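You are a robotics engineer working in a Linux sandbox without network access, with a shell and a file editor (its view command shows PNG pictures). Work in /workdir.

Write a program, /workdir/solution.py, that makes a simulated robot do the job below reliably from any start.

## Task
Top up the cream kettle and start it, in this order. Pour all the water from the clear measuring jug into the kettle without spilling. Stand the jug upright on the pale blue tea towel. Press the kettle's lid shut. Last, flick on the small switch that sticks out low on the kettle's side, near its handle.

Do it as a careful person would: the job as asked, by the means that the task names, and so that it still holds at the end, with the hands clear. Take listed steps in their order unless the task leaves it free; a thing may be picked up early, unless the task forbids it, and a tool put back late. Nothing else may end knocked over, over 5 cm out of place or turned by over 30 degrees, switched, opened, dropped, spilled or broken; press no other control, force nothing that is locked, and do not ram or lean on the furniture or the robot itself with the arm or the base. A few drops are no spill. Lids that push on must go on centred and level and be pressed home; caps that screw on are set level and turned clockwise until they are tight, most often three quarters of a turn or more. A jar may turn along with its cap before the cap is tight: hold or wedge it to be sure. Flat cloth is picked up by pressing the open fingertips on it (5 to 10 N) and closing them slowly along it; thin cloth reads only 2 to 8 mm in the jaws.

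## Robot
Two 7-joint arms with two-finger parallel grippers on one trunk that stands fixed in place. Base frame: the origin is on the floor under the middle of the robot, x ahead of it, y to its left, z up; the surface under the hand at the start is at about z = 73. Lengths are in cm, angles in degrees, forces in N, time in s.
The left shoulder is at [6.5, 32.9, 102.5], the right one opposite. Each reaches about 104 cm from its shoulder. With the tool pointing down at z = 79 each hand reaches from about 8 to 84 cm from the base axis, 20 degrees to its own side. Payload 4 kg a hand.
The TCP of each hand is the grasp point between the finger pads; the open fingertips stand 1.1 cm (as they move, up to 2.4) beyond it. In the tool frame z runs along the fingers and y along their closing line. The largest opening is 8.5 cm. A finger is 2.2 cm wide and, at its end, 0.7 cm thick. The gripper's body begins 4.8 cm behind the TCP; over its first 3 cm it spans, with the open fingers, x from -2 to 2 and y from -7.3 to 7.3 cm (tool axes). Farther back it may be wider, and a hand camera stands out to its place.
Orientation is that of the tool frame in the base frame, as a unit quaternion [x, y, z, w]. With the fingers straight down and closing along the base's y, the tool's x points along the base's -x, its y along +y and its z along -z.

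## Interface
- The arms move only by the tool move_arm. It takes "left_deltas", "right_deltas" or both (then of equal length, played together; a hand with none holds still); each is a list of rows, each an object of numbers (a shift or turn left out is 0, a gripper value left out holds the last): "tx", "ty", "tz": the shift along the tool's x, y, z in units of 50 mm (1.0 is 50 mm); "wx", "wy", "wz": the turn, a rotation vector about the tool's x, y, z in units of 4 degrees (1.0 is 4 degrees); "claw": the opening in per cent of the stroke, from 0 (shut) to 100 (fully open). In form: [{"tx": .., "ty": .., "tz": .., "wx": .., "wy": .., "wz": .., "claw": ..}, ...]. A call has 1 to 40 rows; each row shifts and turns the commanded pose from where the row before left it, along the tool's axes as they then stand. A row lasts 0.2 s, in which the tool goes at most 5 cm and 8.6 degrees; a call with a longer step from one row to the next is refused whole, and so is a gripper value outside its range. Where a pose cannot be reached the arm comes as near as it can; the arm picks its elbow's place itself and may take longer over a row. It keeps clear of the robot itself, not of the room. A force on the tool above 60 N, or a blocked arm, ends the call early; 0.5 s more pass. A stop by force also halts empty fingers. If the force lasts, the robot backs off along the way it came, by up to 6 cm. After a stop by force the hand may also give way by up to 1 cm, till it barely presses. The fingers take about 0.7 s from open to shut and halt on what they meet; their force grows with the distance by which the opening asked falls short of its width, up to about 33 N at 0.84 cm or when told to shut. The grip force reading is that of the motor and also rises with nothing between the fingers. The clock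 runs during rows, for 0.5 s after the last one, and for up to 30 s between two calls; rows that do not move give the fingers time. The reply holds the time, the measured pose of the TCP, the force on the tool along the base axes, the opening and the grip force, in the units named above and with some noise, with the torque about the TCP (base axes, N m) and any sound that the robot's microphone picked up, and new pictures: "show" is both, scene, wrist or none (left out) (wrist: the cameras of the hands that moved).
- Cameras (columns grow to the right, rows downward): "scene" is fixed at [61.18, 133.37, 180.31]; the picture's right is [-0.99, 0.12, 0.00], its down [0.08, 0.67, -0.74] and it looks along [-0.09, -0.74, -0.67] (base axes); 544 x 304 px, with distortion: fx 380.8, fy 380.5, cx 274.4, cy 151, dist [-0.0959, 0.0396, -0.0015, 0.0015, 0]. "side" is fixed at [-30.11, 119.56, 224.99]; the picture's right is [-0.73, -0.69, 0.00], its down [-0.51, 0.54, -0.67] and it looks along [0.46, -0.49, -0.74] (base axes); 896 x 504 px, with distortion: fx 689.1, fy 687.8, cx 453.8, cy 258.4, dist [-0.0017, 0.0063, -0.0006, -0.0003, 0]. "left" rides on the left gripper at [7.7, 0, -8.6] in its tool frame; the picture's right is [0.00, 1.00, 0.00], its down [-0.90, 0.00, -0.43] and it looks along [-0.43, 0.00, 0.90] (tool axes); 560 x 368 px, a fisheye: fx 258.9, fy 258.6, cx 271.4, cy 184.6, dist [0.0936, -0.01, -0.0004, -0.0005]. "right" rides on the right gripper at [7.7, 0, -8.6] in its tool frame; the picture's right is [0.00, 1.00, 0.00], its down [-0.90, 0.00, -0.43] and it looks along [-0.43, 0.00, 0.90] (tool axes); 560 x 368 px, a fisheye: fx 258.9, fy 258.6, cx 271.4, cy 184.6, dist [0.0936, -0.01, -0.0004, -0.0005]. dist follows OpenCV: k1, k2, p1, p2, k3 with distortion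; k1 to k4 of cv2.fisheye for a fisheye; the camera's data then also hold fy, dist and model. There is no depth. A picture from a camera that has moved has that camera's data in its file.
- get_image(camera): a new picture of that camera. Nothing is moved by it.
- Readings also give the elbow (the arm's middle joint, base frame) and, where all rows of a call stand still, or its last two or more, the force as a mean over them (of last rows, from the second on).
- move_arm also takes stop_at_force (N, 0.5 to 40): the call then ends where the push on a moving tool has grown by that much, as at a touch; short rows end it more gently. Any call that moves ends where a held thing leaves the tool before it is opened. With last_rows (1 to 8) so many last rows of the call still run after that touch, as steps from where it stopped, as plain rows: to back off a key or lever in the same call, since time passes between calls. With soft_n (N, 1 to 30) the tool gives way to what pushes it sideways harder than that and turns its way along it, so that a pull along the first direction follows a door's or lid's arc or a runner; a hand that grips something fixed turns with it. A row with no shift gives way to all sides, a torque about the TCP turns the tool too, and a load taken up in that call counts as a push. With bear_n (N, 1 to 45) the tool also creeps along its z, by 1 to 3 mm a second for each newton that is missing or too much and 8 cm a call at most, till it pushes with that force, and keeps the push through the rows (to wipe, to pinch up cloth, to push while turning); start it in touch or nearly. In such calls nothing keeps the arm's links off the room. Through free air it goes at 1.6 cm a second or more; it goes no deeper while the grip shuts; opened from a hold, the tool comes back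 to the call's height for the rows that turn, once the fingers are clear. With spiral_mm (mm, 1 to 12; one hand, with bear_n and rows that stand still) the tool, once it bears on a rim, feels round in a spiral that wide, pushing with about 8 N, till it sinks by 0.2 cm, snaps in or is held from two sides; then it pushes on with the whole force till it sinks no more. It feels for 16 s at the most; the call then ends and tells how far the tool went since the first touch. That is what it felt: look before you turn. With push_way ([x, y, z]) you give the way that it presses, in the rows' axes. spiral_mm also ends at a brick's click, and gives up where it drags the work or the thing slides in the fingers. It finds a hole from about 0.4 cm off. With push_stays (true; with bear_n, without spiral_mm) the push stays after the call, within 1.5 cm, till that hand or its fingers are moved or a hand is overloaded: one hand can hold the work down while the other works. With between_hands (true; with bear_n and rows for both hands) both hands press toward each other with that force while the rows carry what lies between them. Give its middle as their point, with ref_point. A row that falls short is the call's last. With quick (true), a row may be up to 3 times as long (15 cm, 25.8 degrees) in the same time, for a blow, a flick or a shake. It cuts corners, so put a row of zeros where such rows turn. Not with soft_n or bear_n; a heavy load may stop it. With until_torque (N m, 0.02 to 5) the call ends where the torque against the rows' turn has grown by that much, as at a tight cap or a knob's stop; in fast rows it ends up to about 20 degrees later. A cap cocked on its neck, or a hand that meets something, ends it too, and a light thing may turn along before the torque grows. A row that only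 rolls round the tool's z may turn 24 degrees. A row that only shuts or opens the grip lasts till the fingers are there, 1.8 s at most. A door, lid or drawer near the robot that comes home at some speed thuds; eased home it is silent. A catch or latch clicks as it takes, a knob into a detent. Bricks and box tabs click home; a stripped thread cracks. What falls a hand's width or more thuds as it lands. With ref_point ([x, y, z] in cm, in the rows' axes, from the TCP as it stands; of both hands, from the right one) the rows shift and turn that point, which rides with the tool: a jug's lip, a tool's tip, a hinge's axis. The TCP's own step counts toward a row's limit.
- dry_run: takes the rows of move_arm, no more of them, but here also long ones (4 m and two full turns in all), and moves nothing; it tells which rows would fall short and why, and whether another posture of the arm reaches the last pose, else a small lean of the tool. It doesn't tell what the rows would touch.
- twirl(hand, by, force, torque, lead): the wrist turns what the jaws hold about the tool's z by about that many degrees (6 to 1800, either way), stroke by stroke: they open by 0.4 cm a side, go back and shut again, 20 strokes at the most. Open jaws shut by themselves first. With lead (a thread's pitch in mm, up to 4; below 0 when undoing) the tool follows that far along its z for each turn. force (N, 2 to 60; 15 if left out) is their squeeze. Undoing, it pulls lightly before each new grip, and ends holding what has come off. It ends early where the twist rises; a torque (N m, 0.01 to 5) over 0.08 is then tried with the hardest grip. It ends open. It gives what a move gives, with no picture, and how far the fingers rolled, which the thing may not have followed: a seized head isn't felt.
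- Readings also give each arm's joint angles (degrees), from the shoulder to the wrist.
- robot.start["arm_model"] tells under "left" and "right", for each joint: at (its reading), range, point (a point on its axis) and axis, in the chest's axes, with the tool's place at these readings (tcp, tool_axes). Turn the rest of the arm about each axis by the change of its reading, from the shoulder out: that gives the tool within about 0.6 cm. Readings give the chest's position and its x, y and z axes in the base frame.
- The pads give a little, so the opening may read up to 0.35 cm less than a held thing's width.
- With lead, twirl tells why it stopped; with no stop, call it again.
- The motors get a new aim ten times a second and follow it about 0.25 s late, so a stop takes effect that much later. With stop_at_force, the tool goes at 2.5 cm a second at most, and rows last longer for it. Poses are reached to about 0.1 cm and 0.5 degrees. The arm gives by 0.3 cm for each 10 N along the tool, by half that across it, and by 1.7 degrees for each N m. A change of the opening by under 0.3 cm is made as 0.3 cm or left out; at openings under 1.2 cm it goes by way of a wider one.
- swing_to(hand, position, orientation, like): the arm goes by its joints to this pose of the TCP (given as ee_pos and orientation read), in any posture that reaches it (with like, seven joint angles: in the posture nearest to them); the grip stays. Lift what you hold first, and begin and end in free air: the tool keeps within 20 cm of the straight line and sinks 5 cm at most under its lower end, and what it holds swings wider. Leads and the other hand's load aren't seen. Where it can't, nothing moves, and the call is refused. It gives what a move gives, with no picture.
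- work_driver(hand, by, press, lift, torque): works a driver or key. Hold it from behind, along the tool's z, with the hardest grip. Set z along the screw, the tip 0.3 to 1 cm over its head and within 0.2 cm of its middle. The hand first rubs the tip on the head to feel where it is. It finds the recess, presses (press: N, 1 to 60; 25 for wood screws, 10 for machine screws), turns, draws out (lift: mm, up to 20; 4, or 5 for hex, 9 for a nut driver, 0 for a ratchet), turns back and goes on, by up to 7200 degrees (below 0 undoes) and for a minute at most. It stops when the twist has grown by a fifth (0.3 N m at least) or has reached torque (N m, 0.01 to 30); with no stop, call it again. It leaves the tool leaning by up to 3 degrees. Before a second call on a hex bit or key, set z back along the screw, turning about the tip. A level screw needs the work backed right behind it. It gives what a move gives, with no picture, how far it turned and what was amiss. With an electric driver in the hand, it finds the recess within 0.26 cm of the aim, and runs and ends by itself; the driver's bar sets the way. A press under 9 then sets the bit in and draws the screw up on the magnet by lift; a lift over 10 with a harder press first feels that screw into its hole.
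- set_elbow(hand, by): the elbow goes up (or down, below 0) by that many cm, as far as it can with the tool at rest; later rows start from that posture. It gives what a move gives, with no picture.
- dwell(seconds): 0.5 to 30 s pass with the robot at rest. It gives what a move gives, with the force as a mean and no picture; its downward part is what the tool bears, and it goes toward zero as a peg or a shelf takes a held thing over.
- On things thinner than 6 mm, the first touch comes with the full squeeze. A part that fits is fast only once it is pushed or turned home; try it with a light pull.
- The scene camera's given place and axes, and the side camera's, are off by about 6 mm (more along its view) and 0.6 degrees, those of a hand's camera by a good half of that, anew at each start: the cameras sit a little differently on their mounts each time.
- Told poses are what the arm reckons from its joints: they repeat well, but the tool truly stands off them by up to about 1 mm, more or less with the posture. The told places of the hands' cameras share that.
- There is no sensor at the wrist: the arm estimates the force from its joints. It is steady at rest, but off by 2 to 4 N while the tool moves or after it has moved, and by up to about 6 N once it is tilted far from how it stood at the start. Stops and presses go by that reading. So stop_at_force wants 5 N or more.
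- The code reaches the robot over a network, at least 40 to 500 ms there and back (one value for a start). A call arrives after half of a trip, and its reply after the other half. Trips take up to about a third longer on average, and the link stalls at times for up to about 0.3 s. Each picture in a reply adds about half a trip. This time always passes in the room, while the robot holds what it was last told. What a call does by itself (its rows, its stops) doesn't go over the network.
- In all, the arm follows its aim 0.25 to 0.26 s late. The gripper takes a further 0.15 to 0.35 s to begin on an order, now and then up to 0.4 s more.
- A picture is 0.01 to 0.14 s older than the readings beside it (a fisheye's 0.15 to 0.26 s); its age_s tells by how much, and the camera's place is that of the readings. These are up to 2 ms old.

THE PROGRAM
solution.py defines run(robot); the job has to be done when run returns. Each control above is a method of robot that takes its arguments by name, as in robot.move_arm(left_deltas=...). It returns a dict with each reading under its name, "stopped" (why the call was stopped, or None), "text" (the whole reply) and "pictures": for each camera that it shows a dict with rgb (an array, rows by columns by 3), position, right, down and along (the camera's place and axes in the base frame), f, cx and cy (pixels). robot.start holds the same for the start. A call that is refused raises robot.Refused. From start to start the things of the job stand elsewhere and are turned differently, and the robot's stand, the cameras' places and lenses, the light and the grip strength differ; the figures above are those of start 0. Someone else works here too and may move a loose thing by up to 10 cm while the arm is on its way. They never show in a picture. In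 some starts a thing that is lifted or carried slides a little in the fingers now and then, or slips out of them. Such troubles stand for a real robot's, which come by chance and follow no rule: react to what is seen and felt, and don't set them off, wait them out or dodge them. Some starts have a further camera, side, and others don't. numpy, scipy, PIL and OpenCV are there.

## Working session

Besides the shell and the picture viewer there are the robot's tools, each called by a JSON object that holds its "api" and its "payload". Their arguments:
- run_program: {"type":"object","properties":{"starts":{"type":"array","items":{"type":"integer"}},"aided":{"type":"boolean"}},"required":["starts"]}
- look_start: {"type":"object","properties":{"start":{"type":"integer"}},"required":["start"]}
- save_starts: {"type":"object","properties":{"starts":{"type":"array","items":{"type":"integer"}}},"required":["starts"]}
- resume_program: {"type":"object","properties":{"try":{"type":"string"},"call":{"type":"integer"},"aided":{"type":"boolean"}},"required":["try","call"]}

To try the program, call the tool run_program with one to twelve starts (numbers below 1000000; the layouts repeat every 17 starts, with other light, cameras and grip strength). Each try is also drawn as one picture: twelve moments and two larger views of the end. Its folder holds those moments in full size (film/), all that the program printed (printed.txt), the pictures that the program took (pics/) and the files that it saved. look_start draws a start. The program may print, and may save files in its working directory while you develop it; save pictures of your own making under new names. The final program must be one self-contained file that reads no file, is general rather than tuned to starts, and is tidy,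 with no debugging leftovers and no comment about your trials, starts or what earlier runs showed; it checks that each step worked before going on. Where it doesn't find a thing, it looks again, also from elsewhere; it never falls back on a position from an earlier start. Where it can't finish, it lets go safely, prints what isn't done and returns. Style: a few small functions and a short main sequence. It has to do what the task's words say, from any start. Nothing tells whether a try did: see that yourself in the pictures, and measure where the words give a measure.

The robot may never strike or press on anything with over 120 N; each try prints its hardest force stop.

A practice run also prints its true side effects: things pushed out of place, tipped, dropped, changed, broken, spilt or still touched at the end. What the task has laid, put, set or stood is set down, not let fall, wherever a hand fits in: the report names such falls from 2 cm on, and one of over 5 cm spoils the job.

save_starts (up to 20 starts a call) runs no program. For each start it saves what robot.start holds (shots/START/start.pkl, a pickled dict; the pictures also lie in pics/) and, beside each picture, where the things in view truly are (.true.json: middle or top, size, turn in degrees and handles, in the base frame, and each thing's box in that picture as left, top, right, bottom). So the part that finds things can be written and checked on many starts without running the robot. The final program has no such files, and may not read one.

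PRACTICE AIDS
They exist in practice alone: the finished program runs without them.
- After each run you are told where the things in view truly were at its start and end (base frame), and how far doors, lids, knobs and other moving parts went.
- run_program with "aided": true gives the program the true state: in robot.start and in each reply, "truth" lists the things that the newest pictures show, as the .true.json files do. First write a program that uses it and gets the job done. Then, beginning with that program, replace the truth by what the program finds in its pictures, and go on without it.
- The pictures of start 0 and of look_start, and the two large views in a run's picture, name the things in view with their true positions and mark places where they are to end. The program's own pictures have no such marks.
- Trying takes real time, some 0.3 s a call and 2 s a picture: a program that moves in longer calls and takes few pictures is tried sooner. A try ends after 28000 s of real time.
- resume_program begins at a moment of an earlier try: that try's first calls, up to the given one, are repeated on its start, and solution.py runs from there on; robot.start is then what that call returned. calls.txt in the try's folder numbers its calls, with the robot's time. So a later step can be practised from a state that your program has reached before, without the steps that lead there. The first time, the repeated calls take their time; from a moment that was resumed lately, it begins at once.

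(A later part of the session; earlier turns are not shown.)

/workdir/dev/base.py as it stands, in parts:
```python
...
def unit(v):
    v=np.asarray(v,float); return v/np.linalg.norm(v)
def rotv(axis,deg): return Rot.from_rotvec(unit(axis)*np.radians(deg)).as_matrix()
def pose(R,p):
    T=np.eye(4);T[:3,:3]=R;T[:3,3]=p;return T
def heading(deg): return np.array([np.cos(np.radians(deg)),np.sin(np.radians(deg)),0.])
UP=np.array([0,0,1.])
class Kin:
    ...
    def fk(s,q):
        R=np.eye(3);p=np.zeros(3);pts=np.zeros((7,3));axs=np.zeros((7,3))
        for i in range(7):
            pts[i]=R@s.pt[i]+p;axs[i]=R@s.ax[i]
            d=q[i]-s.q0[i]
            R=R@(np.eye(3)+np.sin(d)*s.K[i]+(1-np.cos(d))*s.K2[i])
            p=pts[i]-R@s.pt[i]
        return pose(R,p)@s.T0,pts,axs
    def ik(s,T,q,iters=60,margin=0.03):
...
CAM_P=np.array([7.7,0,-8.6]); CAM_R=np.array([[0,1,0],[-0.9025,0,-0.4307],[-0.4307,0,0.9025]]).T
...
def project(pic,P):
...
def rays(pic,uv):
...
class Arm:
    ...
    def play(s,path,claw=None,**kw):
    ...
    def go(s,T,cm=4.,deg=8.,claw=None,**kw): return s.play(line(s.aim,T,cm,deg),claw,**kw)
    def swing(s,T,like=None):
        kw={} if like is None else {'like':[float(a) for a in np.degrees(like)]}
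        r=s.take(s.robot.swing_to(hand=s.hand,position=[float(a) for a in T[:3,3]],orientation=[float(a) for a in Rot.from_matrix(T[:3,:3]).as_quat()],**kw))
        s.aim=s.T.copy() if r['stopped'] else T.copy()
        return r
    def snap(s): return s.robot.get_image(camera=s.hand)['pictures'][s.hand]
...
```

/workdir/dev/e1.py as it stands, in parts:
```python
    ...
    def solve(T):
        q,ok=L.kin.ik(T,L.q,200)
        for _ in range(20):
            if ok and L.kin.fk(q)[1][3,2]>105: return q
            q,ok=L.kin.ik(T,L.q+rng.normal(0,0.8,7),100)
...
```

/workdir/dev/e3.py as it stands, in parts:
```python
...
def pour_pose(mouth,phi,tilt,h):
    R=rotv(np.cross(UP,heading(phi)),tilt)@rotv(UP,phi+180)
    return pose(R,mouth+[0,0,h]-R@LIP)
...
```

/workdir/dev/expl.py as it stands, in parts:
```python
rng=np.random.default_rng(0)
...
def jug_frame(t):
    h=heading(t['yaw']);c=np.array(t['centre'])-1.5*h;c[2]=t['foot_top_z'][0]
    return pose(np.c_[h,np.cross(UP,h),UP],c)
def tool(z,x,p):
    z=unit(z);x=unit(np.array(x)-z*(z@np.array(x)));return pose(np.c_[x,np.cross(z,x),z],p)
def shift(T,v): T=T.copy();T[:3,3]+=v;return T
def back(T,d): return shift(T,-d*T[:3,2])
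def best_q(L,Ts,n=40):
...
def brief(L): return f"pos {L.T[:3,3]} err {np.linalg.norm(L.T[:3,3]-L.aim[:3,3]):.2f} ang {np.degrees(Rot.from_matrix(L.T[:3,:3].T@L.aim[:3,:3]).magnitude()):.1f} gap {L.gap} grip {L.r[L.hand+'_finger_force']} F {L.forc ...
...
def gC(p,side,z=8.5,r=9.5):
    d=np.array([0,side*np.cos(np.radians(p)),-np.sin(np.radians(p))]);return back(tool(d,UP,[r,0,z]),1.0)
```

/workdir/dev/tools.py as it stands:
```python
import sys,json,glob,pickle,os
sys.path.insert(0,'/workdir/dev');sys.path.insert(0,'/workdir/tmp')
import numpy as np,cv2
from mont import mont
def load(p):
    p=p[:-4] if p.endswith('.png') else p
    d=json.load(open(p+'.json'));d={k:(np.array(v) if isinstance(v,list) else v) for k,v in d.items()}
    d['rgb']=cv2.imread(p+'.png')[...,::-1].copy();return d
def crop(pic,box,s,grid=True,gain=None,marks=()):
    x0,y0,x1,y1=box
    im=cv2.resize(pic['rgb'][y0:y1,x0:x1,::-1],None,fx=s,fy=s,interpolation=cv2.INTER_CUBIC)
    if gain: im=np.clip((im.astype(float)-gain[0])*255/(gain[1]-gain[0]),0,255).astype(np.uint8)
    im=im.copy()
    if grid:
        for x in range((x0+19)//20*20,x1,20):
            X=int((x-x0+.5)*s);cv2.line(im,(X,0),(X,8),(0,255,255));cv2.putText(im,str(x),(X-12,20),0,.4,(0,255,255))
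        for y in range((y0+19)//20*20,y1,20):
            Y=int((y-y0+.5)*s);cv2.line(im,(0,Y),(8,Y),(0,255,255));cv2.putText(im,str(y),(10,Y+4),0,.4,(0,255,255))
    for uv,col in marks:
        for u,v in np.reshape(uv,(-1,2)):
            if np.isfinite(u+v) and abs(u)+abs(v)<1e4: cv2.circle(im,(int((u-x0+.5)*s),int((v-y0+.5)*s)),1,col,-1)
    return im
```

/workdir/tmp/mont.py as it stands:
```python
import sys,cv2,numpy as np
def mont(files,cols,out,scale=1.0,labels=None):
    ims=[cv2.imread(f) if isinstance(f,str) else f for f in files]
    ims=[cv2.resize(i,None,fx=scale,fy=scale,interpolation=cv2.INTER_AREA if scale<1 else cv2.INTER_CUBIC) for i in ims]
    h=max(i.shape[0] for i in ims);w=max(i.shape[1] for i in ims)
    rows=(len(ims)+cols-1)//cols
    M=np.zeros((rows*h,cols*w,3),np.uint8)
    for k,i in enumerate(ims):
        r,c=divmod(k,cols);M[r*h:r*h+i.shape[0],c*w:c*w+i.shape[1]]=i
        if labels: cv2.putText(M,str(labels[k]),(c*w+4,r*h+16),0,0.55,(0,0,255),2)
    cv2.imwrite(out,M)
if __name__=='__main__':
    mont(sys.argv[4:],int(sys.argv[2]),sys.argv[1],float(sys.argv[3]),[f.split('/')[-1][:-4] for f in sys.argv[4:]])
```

```bash
cd /workdir && cat > tmp/t.py <<'EOF'
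exec(open('/workdir/dev/base.py').read());exec(open('/workdir/dev/expl.py').read());exec(open('/workdir/dev/e3.py').read())
np.set_printoptions(suppress=True,linewidth=200)
s=pickle.load(open('/workdir/shots/6/start.pkl','rb'));k=Kin(s,'left')
th={t['name']:t for t in json.load(open('/workdir/shots/6/pics/000_scene.true.json'))['things']}
J=jug_frame(th['measuring jug']);kc=np.array([77,53.8,73])
g=gC(25,-1,9.0);G=J@g
pre=back(G,8);hi=shift(pre,[0,0,14])
phi=-85;mouth=kc+[0,0,21.2]-1.5*heading(phi)
hh=lambda t:np.interp(t,[0,40,60,80,110],[16,8,5,2.5,2.5])
P=[pour_pose(mouth,phi,t,hh(t))@g for t in range(0,111,2)]
up=shift(G,[0,0,25])
for T in [hi,pre,G,up]+P[::11]:
    sols=[]
    for i in range(30):
        q,ok=k.ik(T,rng.uniform(k.lim[:,0],k.lim[:,1])*.8,100)
        if ok: sols.append((k.fk(q)[1][3,2],np.degrees(q).round(0)))
    sols.sort(key=lambda a:-a[0])
    w=T[:3,3]-31*T[:3,2]
    print(T[:3,3].round(1),w.round(1),np.linalg.norm(w-[6,33,102.5]).round(1),len(sols),[(round(a),list(b.astype(int).tolist())) for a,b in sols[:3]])
EOF
python3 tmp/t.py
```

```text
[43.5 65.6 99.8] [ 18.7  52.4 112.9] 25.5 14 [(143, [111, -18, 173, 143, 41, -48, -12]), (143, [111, -18, 172, 143, 41, -48, -12]), (143, [110, -18, 171, 143, 40, -48, -11])]
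[43.5 65.6 85.8] [18.7 52.4 98.9] 23.5 0 []
[49.9 69.  82.4] [25.1 55.8 95.5] 30.6 22 [(126, [-54, 55, -4, 133, -160, 72, -173]), (126, [-58, 56, -10, 133, 19, -70, 12]), (126, [-36, 56, 19, 134, 24, -79, -12])]
[ 49.9  69.  107.4] [ 25.1  55.8 120.5] 34.8 20 [(144, [114, -12, 167, 126, 50, -29, -32]), (143, [95, -13, 144, 127, 41, -24, -22]), (143, [-16, 13, 41, 127, -125, 36, 135])]
[ 74.5  71.8 105.1] [ 46.5  69.3 118.2] 56.6 25 [(134, [130, -41, 170, 81, -85, 30, 109]), (134, [-35, 41, 12, 80, 84, -39, -72]), (134, [141, -41, -171, 80, 87, -40, -72])]
[ 74.5  72.4 107.3] [ 46.9  65.1 119.5] 54.7 23 [(136, [-36, 37, 4, 85, -108, 24, 141]), (136, [145, -37, -171, 85, -106, 29, 138]), (135, [123, -39, 153, 86, 73, -11, -25])]
[ 74.6  70.6 109.5] [ 47.4  59.1 118.9] 51.6 21 [(137, [-28, 34, 6, 92, 32, -22, 17]), (137, [152, -34, -168, 92, -139, 24, -173]), (137, [-22, 34, 16, 92, -142, 24, -173])]
[ 75.   66.6 111.5] [ 48.   52.2 116.9] 48.4 28 [(138, [147, -33, 172, 99, -5, -32, 76]), (138, [-21, 33, 6, 99, -3, -32, 67]), (138, [-20, 33, 7, 99, -3, -32, 66])]
[ 75.5  60.8 113.1] [ 48.6  45.4 113.6] 45.7 26 [(137, [-20, 35, -5, 104, -19, -50, 103]), (137, [166, -34, -173, 104, 167, 48, -87]), (137, [150, -35, 165, 105, -16, -51, 107])]
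[ 76.   54.3 114. ] [ 49.1  39.6 109.6] 44.2 20 [(136, [-6, 38, 4, 108, 158, 65, -62]), (135, [0, 38, 13, 108, -22, -63, 112]), (133, [145, -43, 146, 109, 164, 73, -40])]
```

```bash
cd /workdir && sed -i 's/pre=back(G,8);hi=shift(pre,\[0,0,14\])/pre=back(G,4.5);hi=shift(pre,[0,0,16])/' dev/e3.py && cat dev/base.py dev/expl.py dev/e3.py > solution.py
```

```text
(no output)
```

{"api": "run_program", "payload": {"starts": [6], "aided": true}}

```text
start 6: the program ran to its end; ended at 69 s after 38 calls; force stops 0; side effects: jug is still touched; picture: runs/005_start6/film.png
truly, at the start (base frame, cm): measuring jug middle [54.5, 62.4, 80.2], turned 118.0 degrees; kettle middle [77.0, 50.6, 84.4], turned -90.0 degrees; tea towel middle [54.9, -25.1, 73.1], its own corners [[67.8, -7.1, 73.1], [38.0, -12.1, 73.1], [42.5, -42.2, 73.1], [72.3, -37.1, 73.1]], 100% lying open; kettle lid middle [77.1, 48.4, 100.2], turned to 82.0 degrees (shut 0.0, open 82.0); kettle switch middle [67.4, 48.2, 76.8], turned to 0.0 degrees (shut 0.0, open 14.0); mug middle [37.7, 13.0, 77.7], turned -140.0 degrees
truly, at the end (base frame, cm): measuring jug middle [74.6, 64.6, 101.4], turned 90.0 degrees; kettle middle [77.7, 50.5, 84.4], turned -99.0 degrees; tea towel middle [54.9, -25.1, 73.1], its own corners [[67.8, -7.1, 73.1], [38.0, -12.1, 73.1], [42.5, -42.2, 73.1], [72.3, -37.1, 73.1]], 100% lying open; kettle lid middle [77.4, 48.3, 100.2], turned to 81.9 degrees (shut 0.0, open 82.0); kettle switch middle [67.8, 49.7, 76.8], turned to 0.0 degrees (shut 0.0, open 14.0); kettle base middle [77.6, 53.8, 74.1], turned -95.0 degrees
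truly, parts that move: kettle lid turns from 0 (shut) to 82 (open) degrees: 82 at the start, 81.8 to 82 on the way, 81.9 at the end; kettle switch turns from 0 (shut) to 14 (open) degrees: 0 at the start, 0 to 0 on the way, 0 at the end
 [  2.  37.  38. 101.   9. -35.  43.] stop None
[{'centre': [75.1, 66.3, 102.9], 'size': [17.3, 12.0, 14.5], 'yaw': 83.0, 'tilt': 73, 'foot_top_z': [91.9, 113.9], 'handles': [[75.6, 68.1, 110.7]]}]
80 pos [ 75.21  63.1  112.06] err 0.13 ang 0.2 gap 0.96 grip 37.3 F [ 0.4  0.2 -3.6] M [-0.22  0.    0.08] q [ 10.  40.  46. 104.   1. -40.  53.] stop None
[{'centre': [75.1, 65.2, 103.4], 'size': [17.3, 12.0, 14.5], 'yaw': 70.0, 'tilt': 82, 'foot_top_z': [93.4, 113.4], 'handles': [[75.7, 65.7, 111.4]]}]
90 pos [ 75.47  60.33 113.23] err 0.10 ang 0.2 gap 0.96 grip 37.5 F [-1.   0.  -2.4] M [-0.19  0.01 -0.18] q [ 17.  43.  52. 106.  -5. -44.  61.] stop None
[{'centre': [75.3, 63.9, 105.1], 'size': [17.3, 12.0, 14.5], 'yaw': -21.0, 'tilt': 92, 'foot_top_z': [95.8, 114.3], 'handles': [[76.0, 62.9, 113.1]]}]
100 pos [ 75.8   57.39 113.93] err 0.07 ang 0.3 gap 0.96 grip 37.6 F [-1.1  0.5 -1.4] M [-0.32  0.12 -0.13] q [ 24.  48.  58. 108. -11. -47.  68.] stop None
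[{'centre': [75.5, 62.3, 106.5], 'size': [17.3, 12.0, 14.5], 'yaw': -67.0, 'tilt': 102, 'foot_top_z': [96.3, 116.8], 'handles': [[76.3, 60.0, 114.2]]}]
110 pos [ 76.06  54.35 114.09] err 0.07 ang 0.1 gap 0.96 grip 37.9 F [-1.8  2.2 -2.9] M [-0.32 -0.05 -0.44] q [ 29.  53.  62. 109. -16. -51.  74.] stop None
[{'centre': [75.7, 60.4, 107.6], 'size': [17.3, 12.0, 14.5], 'yaw': -75.0, 'tilt': 112, 'foot_top_z': [96.8, 118.5], 'handles': [[76.6, 56.8, 114.8]]}]
t: 59.0
left_ee_pos: [76.06, 54.35, 114.09]
left_orientation: [-0.502, 0.419, -0.277, 0.704]
left_ft_force: [-1.8, 2.2, -2.9]
left_torque: [-0.32, -0.05, -0.44]
left_finger_gap: 0.96
left_finger_force: 37.9
left_joint angles: [29.1, 52.8, 61.9, 109.0, -15.8, -51.3, 74.4]
left_elbow: [35.99, 17.31, 127.49]
right_ee_pos: [25.68, -55.95, 118.83]
right_orientation: [0.0, 1.0, 0.0, 0.0]
right_ft_force: [0.5, 2.1, 1.3]
right_torque: [-0.28, 0.14, 0.04]
right_finger_gap: 8.51
right_finger_force: 0.0
right_joint angles: [71.1, -40.3, 55.2, 82.7, 36.8, 117.6, 175.6]
right_elbow: [-1.91, -58.61, 134.9]
left joints allow a turn about the tool's z of: [250.0, -360.0]
chest position: [-0.0, -0.01, 102.46]
chest axes: [[1.0, 0.0, 0.0], [0.0, 1.0, 0.0], [0.0, 0.0, 1.0]]
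back pos [ 74.15  72.35 105.19] err 0.71 ang 0.9 gap 0.99 grip 38.5 F [-4.6  2.9 -1. ] M [ 0.16  0.28 -0.43] q [-74.  63. -76.  78.  71.  19. -10.] stop None
{'centre': [74.6, 64.6, 101.4], 'size': [17.3, 12.0, 14.5], 'yaw': 90.0, 'tilt': 9, 'foot_top_z': [92.9, 109.9], 'handles': [[74.7, 72.6, 102.5]]}
```

```bash
cd /workdir && cut -c1-230 runs/005_start6/printed.txt | head -32; python3 tmp/mont.py tmp/a.png 3 1.0 runs/005_start6/pics/*left.png
```

```text
[-60.11315059  19.38587052  -6.6868797  137.11563761  33.39952321
 -43.29243845 -11.96334502]
pre pos [46.1  67.53 84.3 ] err 0.04 ang 0.3 gap 3.36 grip 0.0 F [-2.4  0.4  1.2] M [-0.18  0.05 -0.17] q [-56.  53.  -2. 140.  24. -76.   7.] stop None
at pos [49.7  69.43 82.34] err 0.10 ang 0.2 gap 3.36 grip 0.0 F [-1.2 -2.6  0.2] M [-0.07  0.26  0.12] q [-53.  55.  -2. 133.  22. -72.   6.] stop None
shut pos [49.96 69.   82.46] err 0.06 ang 1.0 gap 0.99 grip 38.0 F [-0.4 -0.7  1.6] M [-0.79 -0.17 -0.06] q [-53.  55.  -3. 133.  22. -72.   5.] stop None
{'centre': [54.6, 62.3, 80.3], 'size': [17.3, 12.0, 14.5], 'yaw': 118.0, 'tilt': 0, 'foot_top_z': [73.0, 87.6], 'handles': [[50.7, 69.4, 81.0]]}
lifted pos [49.89 69.05 87.43] err 0.06 ang 0.1 gap 0.99 grip 37.8 F [-0.8 -0.4 -8.1] M [ 0.4  -0.14 -0.06] q [-53.  46.  -4. 135.  22. -64.   3.] stop None
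{'centre': [54.6, 62.5, 84.3], 'size': [17.3, 12.0, 14.5], 'yaw': 120.0, 'tilt': 3, 'foot_top_z': [76.4, 92.1], 'handles': [[50.6, 69.4, 85.4]]}
held pos [49.89 69.04 87.4 ] err 0.06 ang 0.1 gap 0.99 grip 37.7 F [-0.7 -0.4 -8.2] M [ 0.36 -0.16 -0.06] q [-53.  46.  -4. 135.  22. -64.   3.] stop None
{'centre': [54.6, 62.5, 84.2], 'size': [17.3, 12.0, 14.5], 'yaw': 120.0, 'tilt': 3, 'foot_top_z': [76.4, 92.1], 'handles': [[50.6, 69.4, 85.3]]}
every row is in reach
over pos [ 74.15  72.21 105.35] err 0.63 ang 0.3 gap 0.99 grip 37.9 F [-6.8  2.1  0.8] M [ 0.21  0.21 -0.13] q [-56.  43. -23.  79. 104. -22. -75.] stop None
{'centre': [74.3, 64.4, 101.8], 'size': [17.3, 12.0, 14.5], 'yaw': 87.0, 'tilt': 8, 'foot_top_z': [93.5, 110.0], 'handles': [[74.8, 72.4, 102.7]]}
40 pos [ 74.53  71.16 108.92] err 0.08 ang 0.2 gap 0.96 grip 38.4 F [-0.1 -0.5 -5.5] M [-0.18 -0.07  0.  ] q [-30.  34.   5.  91.  40. -21.   6.] stop None
50 pos [ 74.66  69.72 110.15] err 0.04 ang 0.2 gap 0.96 grip 37.8 F [-0.5 -0.1 -3.3] M [-0.02  0.19 -0.08] q [-19.  34.  18.  94.  28. -26.  20.] stop None
[{'centre': [75.0, 67.4, 101.6], 'size': [17.3, 12.0, 14.5], 'yaw': 89.0, 'tilt': 53, 'foot_top_z': [89.7, 113.5], 'handles': [[75.2, 71.8, 108.4]]}]
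60 pos [ 74.85  67.9  110.98] err 0.07 ang 0.3 gap 0.96 grip 37.8 F [-0.7 -0.5 -4.6] M [-0.02 -0.05  0.02] q [ -8.  35.  29.  98.  18. -30.  32.] stop None
[{'centre': [75.0, 67.0, 102.1], 'size': [17.3, 12.0, 14.5], 'yaw': 87.0, 'tilt': 62, 'foot_top_z': [90.5, 113.8], 'handles': [[75.4, 70.2, 109.5]]}]
70 pos [ 75.08  65.64 111.78] err 0.04 ang 0.2 gap 0.96 grip 37.6 F [-0.9  1.5 -4.3] M [-0.29  0.05 -0.11] q [  2.  37.  38. 101.   9. -35.  43.] stop None
[{'centre': [75.1, 66.3, 102.9], 'size': [17.3, 12.0, 14.5], 'yaw': 83.0, 'tilt': 73, 'foot_top_z': [91.9, 113.9], 'handles': [[75.6, 68.1, 110.7]]}]
80 pos [ 75.21  63.1  112.06] err 0.13 ang 0.2 gap 0.96 grip 37.3 F [ 0.4  0.2 -3.6] M [-0.22  0.    0.08] q [ 10.  40.  46. 104.   1. -40.  53.] stop None
[{'centre': [75.1, 65.2, 103.4], 'size': [17.3, 12.0, 14.5], 'yaw': 70.0, 'tilt': 82, 'foot_top_z': [93.4, 113.4], 'handles': [[75.7, 65.7, 111.4]]}]
90 pos [ 75.47  60.33 113.23] err 0.10 ang 0.2 gap 0.96 grip 37.5 F [-1.   0.  -2.4] M [-0.19  0.01 -0.18] q [ 17.  43.  52. 106.  -5. -44.  61.] stop None
[{'centre': [75.3, 63.9, 105.1], 'size': [17.3, 12.0, 14.5], 'yaw': -21.0, 'tilt': 92, 'foot_top_z': [95.8, 114.3], 'handles': [[76.0, 62.9, 113.1]]}]
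100 pos [ 75.8   57.39 113.93] err 0.07 ang 0.3 gap 0.96 grip 37.6 F [-1.1  0.5 -1.4] M [-0.32  0.12 -0.13] q [ 24.  48.  58. 108. -11. -47.  68.] stop None
[{'centre': [75.5, 62.3, 106.5], 'size': [17.3, 12.0, 14.5], 'yaw': -67.0, 'tilt': 102, 'foot_top_z': [96.3, 116.8], 'handles': [[76.3, 60.0, 114.2]]}]
110 pos [ 76.06  54.35 114.09] err 0.07 ang 0.1 gap 0.96 grip 37.9 F [-1.8  2.2 -2.9] M [-0.32 -0.05 -0.44] q [ 29.  53.  62. 109. -16. -51.  74.] stop None
[{'centre': [75.7, 60.4, 107.6], 'size': [17.3, 12.0, 14.5], 'yaw': -75.0, 'tilt': 112, 'foot_top_z': [96.8, 118.5], 'handles': [[76.6, 56.8, 114.8]]}]
t: 59.0
left_ee_pos: [76.06, 54.35, 114.09]
left_orientation: [-0.502, 0.419, -0.277, 0.704]
left_ft_force: [-1.8, 2.2, -2.9]
```

View /workdir/tmp/a.png

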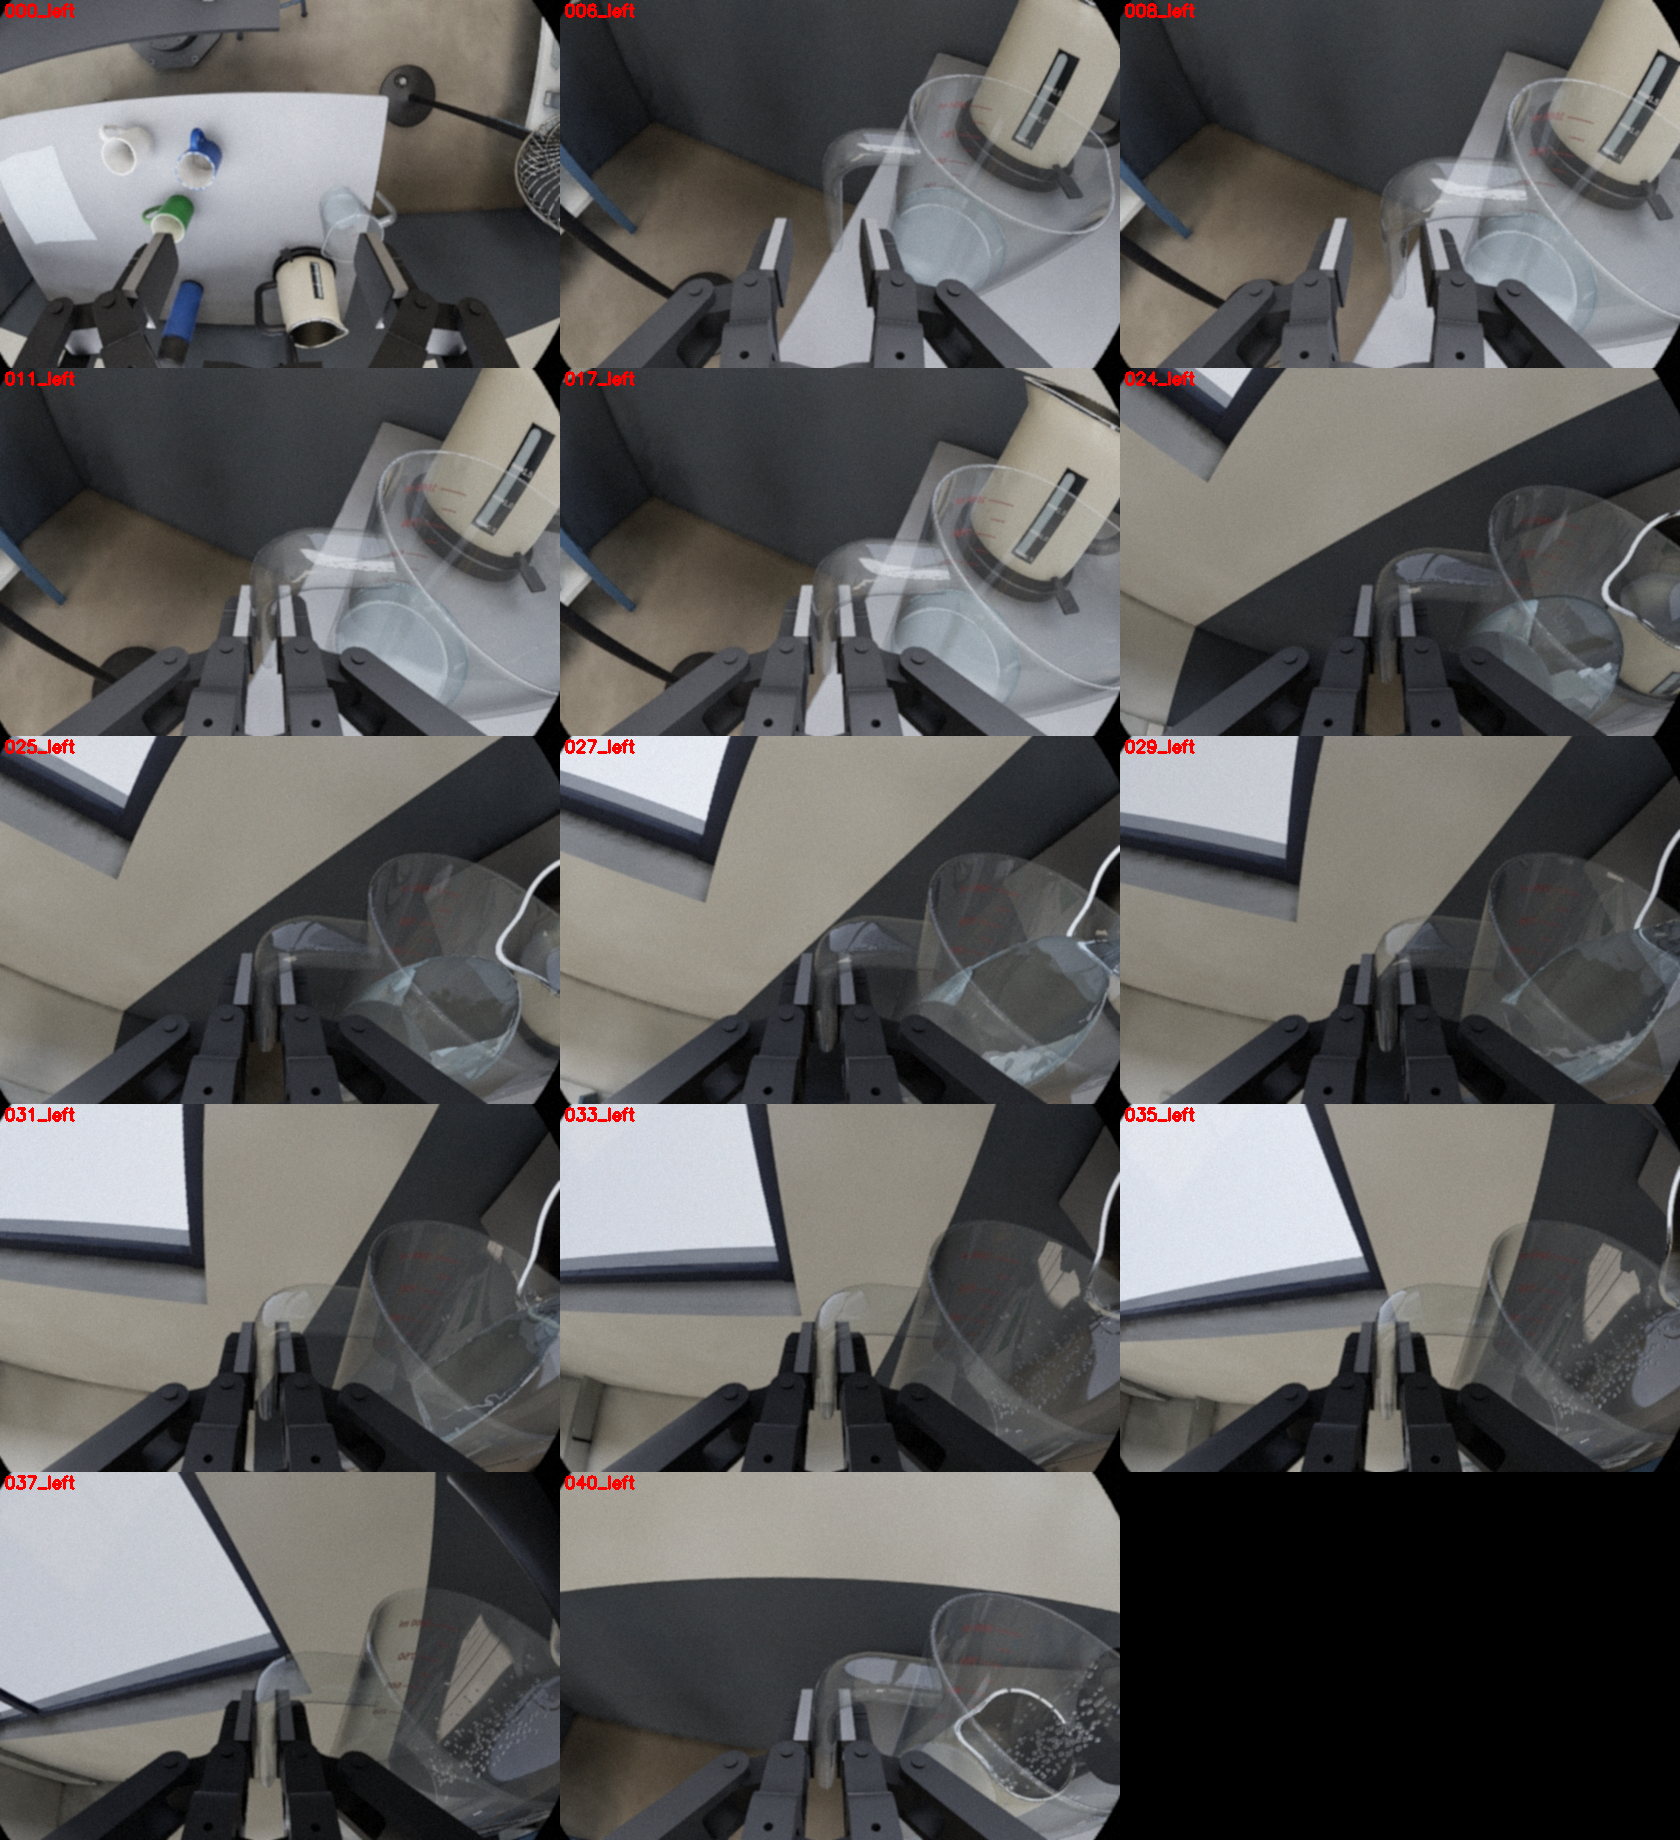

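```bash
cd /workdir && ls runs/005_start6/pics/*side.png; python3 - <<'EOF'
import sys;sys.path.insert(0,'/workdir/dev')
from tools import *
from base import *
ims=[]
for f in sorted(glob.glob('/workdir/runs/005_start6/pics/*side.png'))[2:8]:
    p=load(f);u,v=project(p,np.array([76,58,101.])).astype(int)
    ims.append(crop(p,(max(0,u-130),max(0,v-120),u+130,v+120),2,grid=False))
mont(ims,3,'/workdir/tmp/a.png')
EOF
```

```text
runs/005_start6/pics/000_side.png
runs/005_start6/pics/018_side.png
runs/005_start6/pics/026_side.png
runs/005_start6/pics/028_side.png
runs/005_start6/pics/030_side.png
runs/005_start6/pics/032_side.png
runs/005_start6/pics/034_side.png
runs/005_start6/pics/036_side.png
runs/005_start6/pics/038_side.png
```

View /workdir/tmp/a.png

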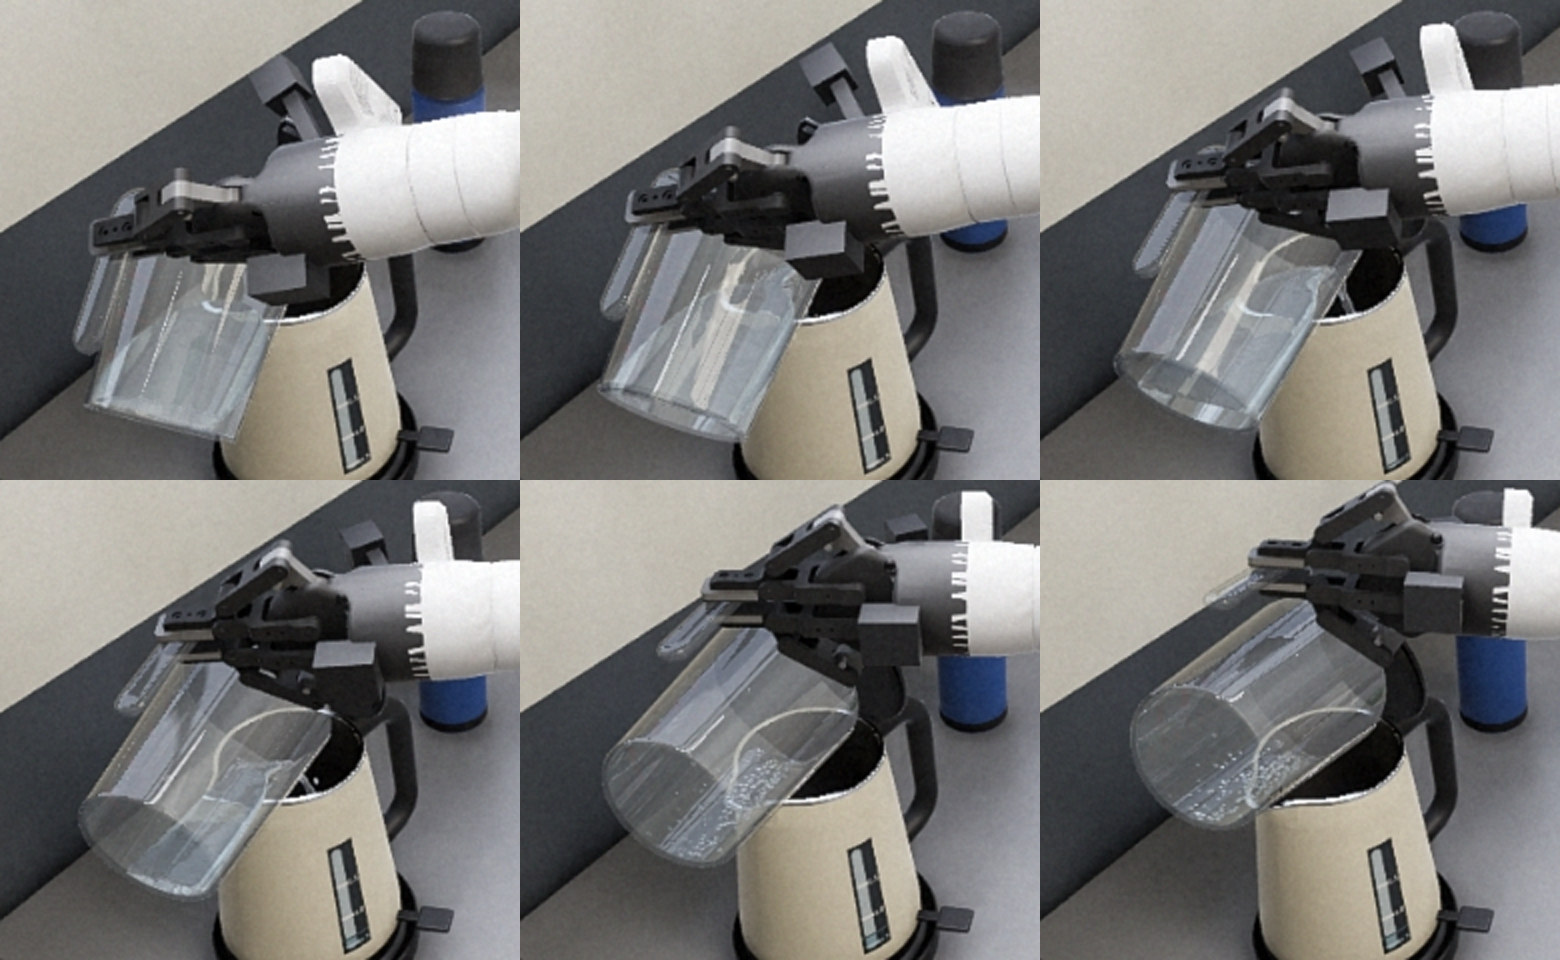

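```bash
cd /workdir && python3 - <<'EOF'
import sys;sys.path.insert(0,'/workdir/dev')
from tools import *
from base import *
np.set_printoptions(suppress=True,linewidth=200)
d='/workdir/runs/005_start6/pics/'
def toolpose(p):
    R=np.c_[p['right'],p['down'],p['along']]@CAM_R.T
    return pose(R,p['position']-R@CAM_P)
obs=[]
# crop coordinates (2x) of the centre of the lower box and the camera box
pts={'box':[(280,278),(815-520,248),(1357-1040,211),(345,664-480),(890-520,632-480),(1432-1040,600-480)],
     'cam':[(275,82),(820-520,68),(1375-1040,65),(362,542-480),None,None],
     'white':[(330,62),(880-520,40),(1437-1040,27),(432,503-480),(978-520,492-480),(1518-1040,490-480)]}
for name,uvs in pts.items():
    A=np.zeros((3,3));b=np.zeros(3)
    for n,uv in zip(range(26,38,2),uvs):
        if uv is None: continue
        s=load(d+f'{n:03d}_side');T=toolpose(load(d+f'{n-1:03d}_left'))
        u,v=project(s,np.array([76,58,101.])).astype(int)
        px=np.array(uv)/2+[max(0,u-130),max(0,v-120)]
        r=T[:3,:3].T@rays(s,px);o=T[:3,:3].T@(s['position']-T[:3,3]);M=np.eye(3)-np.outer(r,r);A+=M;b+=M@o
    print(name,np.linalg.solve(A,b))
# ortho views of the room
ims=[]
for i in (0,3,7,10,12,13):
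    ims.append(cv2.resize(cv2.imread(f'/workdir/shots/{i}/pics/000_side.png'),None,fx=.8,fy=.8,interpolation=cv2.INTER_AREA))
mont(ims,2,'/workdir/tmp/a.png',1,[0,3,7,10,12,13])
EOF
```

```text
box [-4.38656814 -0.27299302 -9.98902733]
cam [ 7.94649394 -0.21136923 -9.80976232]
white [  6.39635083  -4.29578188 -15.18796781]
```

View /workdir/tmp/a.png

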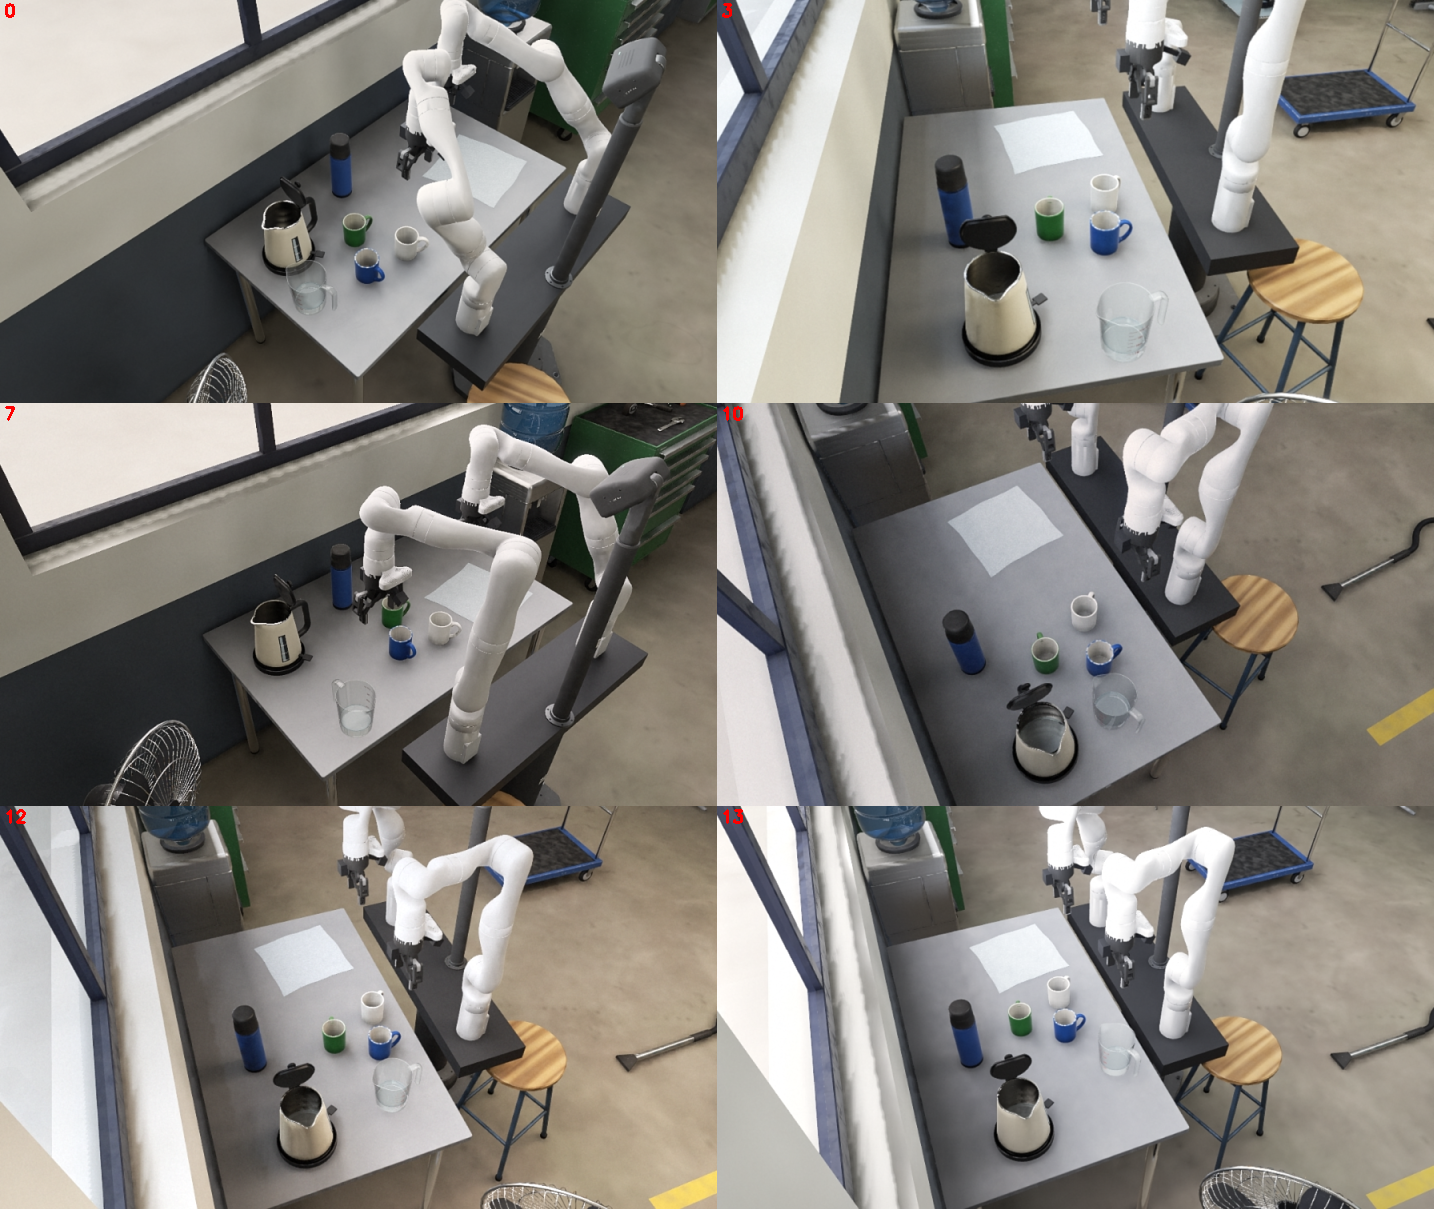

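```bash
cd /workdir && python3 - <<'EOF'
import sys;sys.path.insert(0,'/workdir/dev')
from tools import *
from base import *
np.set_printoptions(suppress=True,linewidth=200)
def onz(pic,uv,z):
    r=rays(pic,np.array(uv,float));return (pic['position']+r*((z-pic['position'][2])/r[...,2])[...,None]).round(1)
s=load('shots/0/pics/000_side');print(onz(s,[[257,299],[448,470],[708,210]],73),onz(s,[[522,418],[598,485],[788,258]],74))
s7=load('shots/7/pics/000_side');s13=load('shots/12/pics/000_side');s1=load('shots/7/pics/000_left')
print('fan base',onz(s1,[[406,95]],3))
def tri(obs):
    A=np.zeros((3,3));b=np.zeros(3)
    for p,uv in obs:
        r=rays(p,np.array(uv,float));M=np.eye(3)-np.outer(r,r);A+=M;b+=M@p['position']
    X=np.linalg.solve(A,b);return X.round(1)
for z in (80,100,120,140): print(z,onz(s7,[[235,397],[250,450]],z),onz(s13,[[680,473]],z),onz(s1,[[517,110]],z if z<120 else 110))
EOF
cat > dev/e4.py <<'EOF'
def run(robot):
    th={t['name']:t for t in robot.start['truth']}
    L=Arm(robot,'left')
    kc=np.array(th['kettle']['centre'])+[0,3.2,0];kc[2]=73
    K=pose(rotv(UP,-90),kc)
    def kp(v): return (K@np.r_[v,1])[:3]
    def lidpt(ang,along,up):
        a=np.radians(ang);return kp([6.2-along*np.cos(a)+up*np.sin(a),0,21.5+along*np.sin(a)+up*np.cos(a)])
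    d=heading(15)*np.cos(np.radians(60))-UP*np.sin(np.radians(60))
    def tip(p,d=d): return back(tool(d,-heading(15) if 0 else UP+heading(15),p),2.4)
    def st(n):
        r=robot.get_image(camera='side');print(n,brief(L),[(t['name'],t.get('now'),t['centre'],t.get('yaw')) for t in r['truth'] if 'kettle' in t['name']],[l for l in L.r['text'].split('\n') if 'sound' in l or 'hear' in l])
    T0=tip(lidpt(82,10.3,4.5));hi=shift(T0,[0,0,10])
    q=best_q(L,[hi,T0,tip(lidpt(0,10.3,1))]);L.swing(hi,q);L.go(T0,claw=0);L.play([T0]*4,claw=0);st('ready');L.snap()
    for a in range(80,9,-10):
        L.go(tip(lidpt(a,10.3,2.0)),cm=1);st(a)
    L.go(tip(lidpt(0,10.3,3.0)),cm=1);st('above')
    L.go(tip(lidpt(0,10.3,-1.5)),cm=.3,stop_at_force=15);st('pressed');print(L.r['text']);L.snap()
    L.go(shift(L.aim,[0,0,12]));st('off');L.snap()
    sd=heading(-150);sp=kc+sd*11.6+[0,0,4.2]
    d=unit(-UP-sd*0.3)
    S=back(tool(d,sd,sp),2.4);pre=shift(S,[0,0,2]);hi=back(pre,27)
    q=best_q(L,[hi,pre]);L.swing(hi,q);L.go(back(pre,10));L.snap();L.go(pre);st('over switch');L.snap()
    for k in range(4):
        L.go(shift(S,[0,0,0.2-0.5*k]),cm=.3,stop_at_force=12);st(('press',k))
        if L.r['stopped']:break
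    print(L.r['text'])
    L.go(pre);L.snap();L.go(back(pre,10));st('end');L.snap()
EOF
cat dev/base.py dev/expl.py dev/e4.py > solution.py
```

```text
[[ 93.4  69.1  73. ]
 [ 19.2  69.1  73. ]
 [ 19.1 -50.4  73. ]] [[ 14.9  47.4  74. ]
 [ -8.5  48.7  74. ]
 [ -8.8 -47.1  74. ]]
fan base [[ 32.5 112.4   3. ]]
80 [[60.4 92.9 80. ]
 [45.1 96.6 80. ]] [[16.1 93.4 80. ]] [[ 26.3 101.8  80. ]]
100 [[ 44.2  96.  100. ]
 [ 31.2  99.2 100. ]] [[ 25.6  99.4 100. ]] [[ 24.7  78.  100. ]]
120 [[ 28.1  99.1 120. ]
 [ 17.4 101.8 120. ]] [[ 35.2 105.3 120. ]] [[ 23.9  66.2 110. ]]
140 [[ 12.  102.2 140. ]
 [  3.5 104.3 140. ]] [[ 44.7 111.2 140. ]] [[ 23.9  66.2 110. ]]
```

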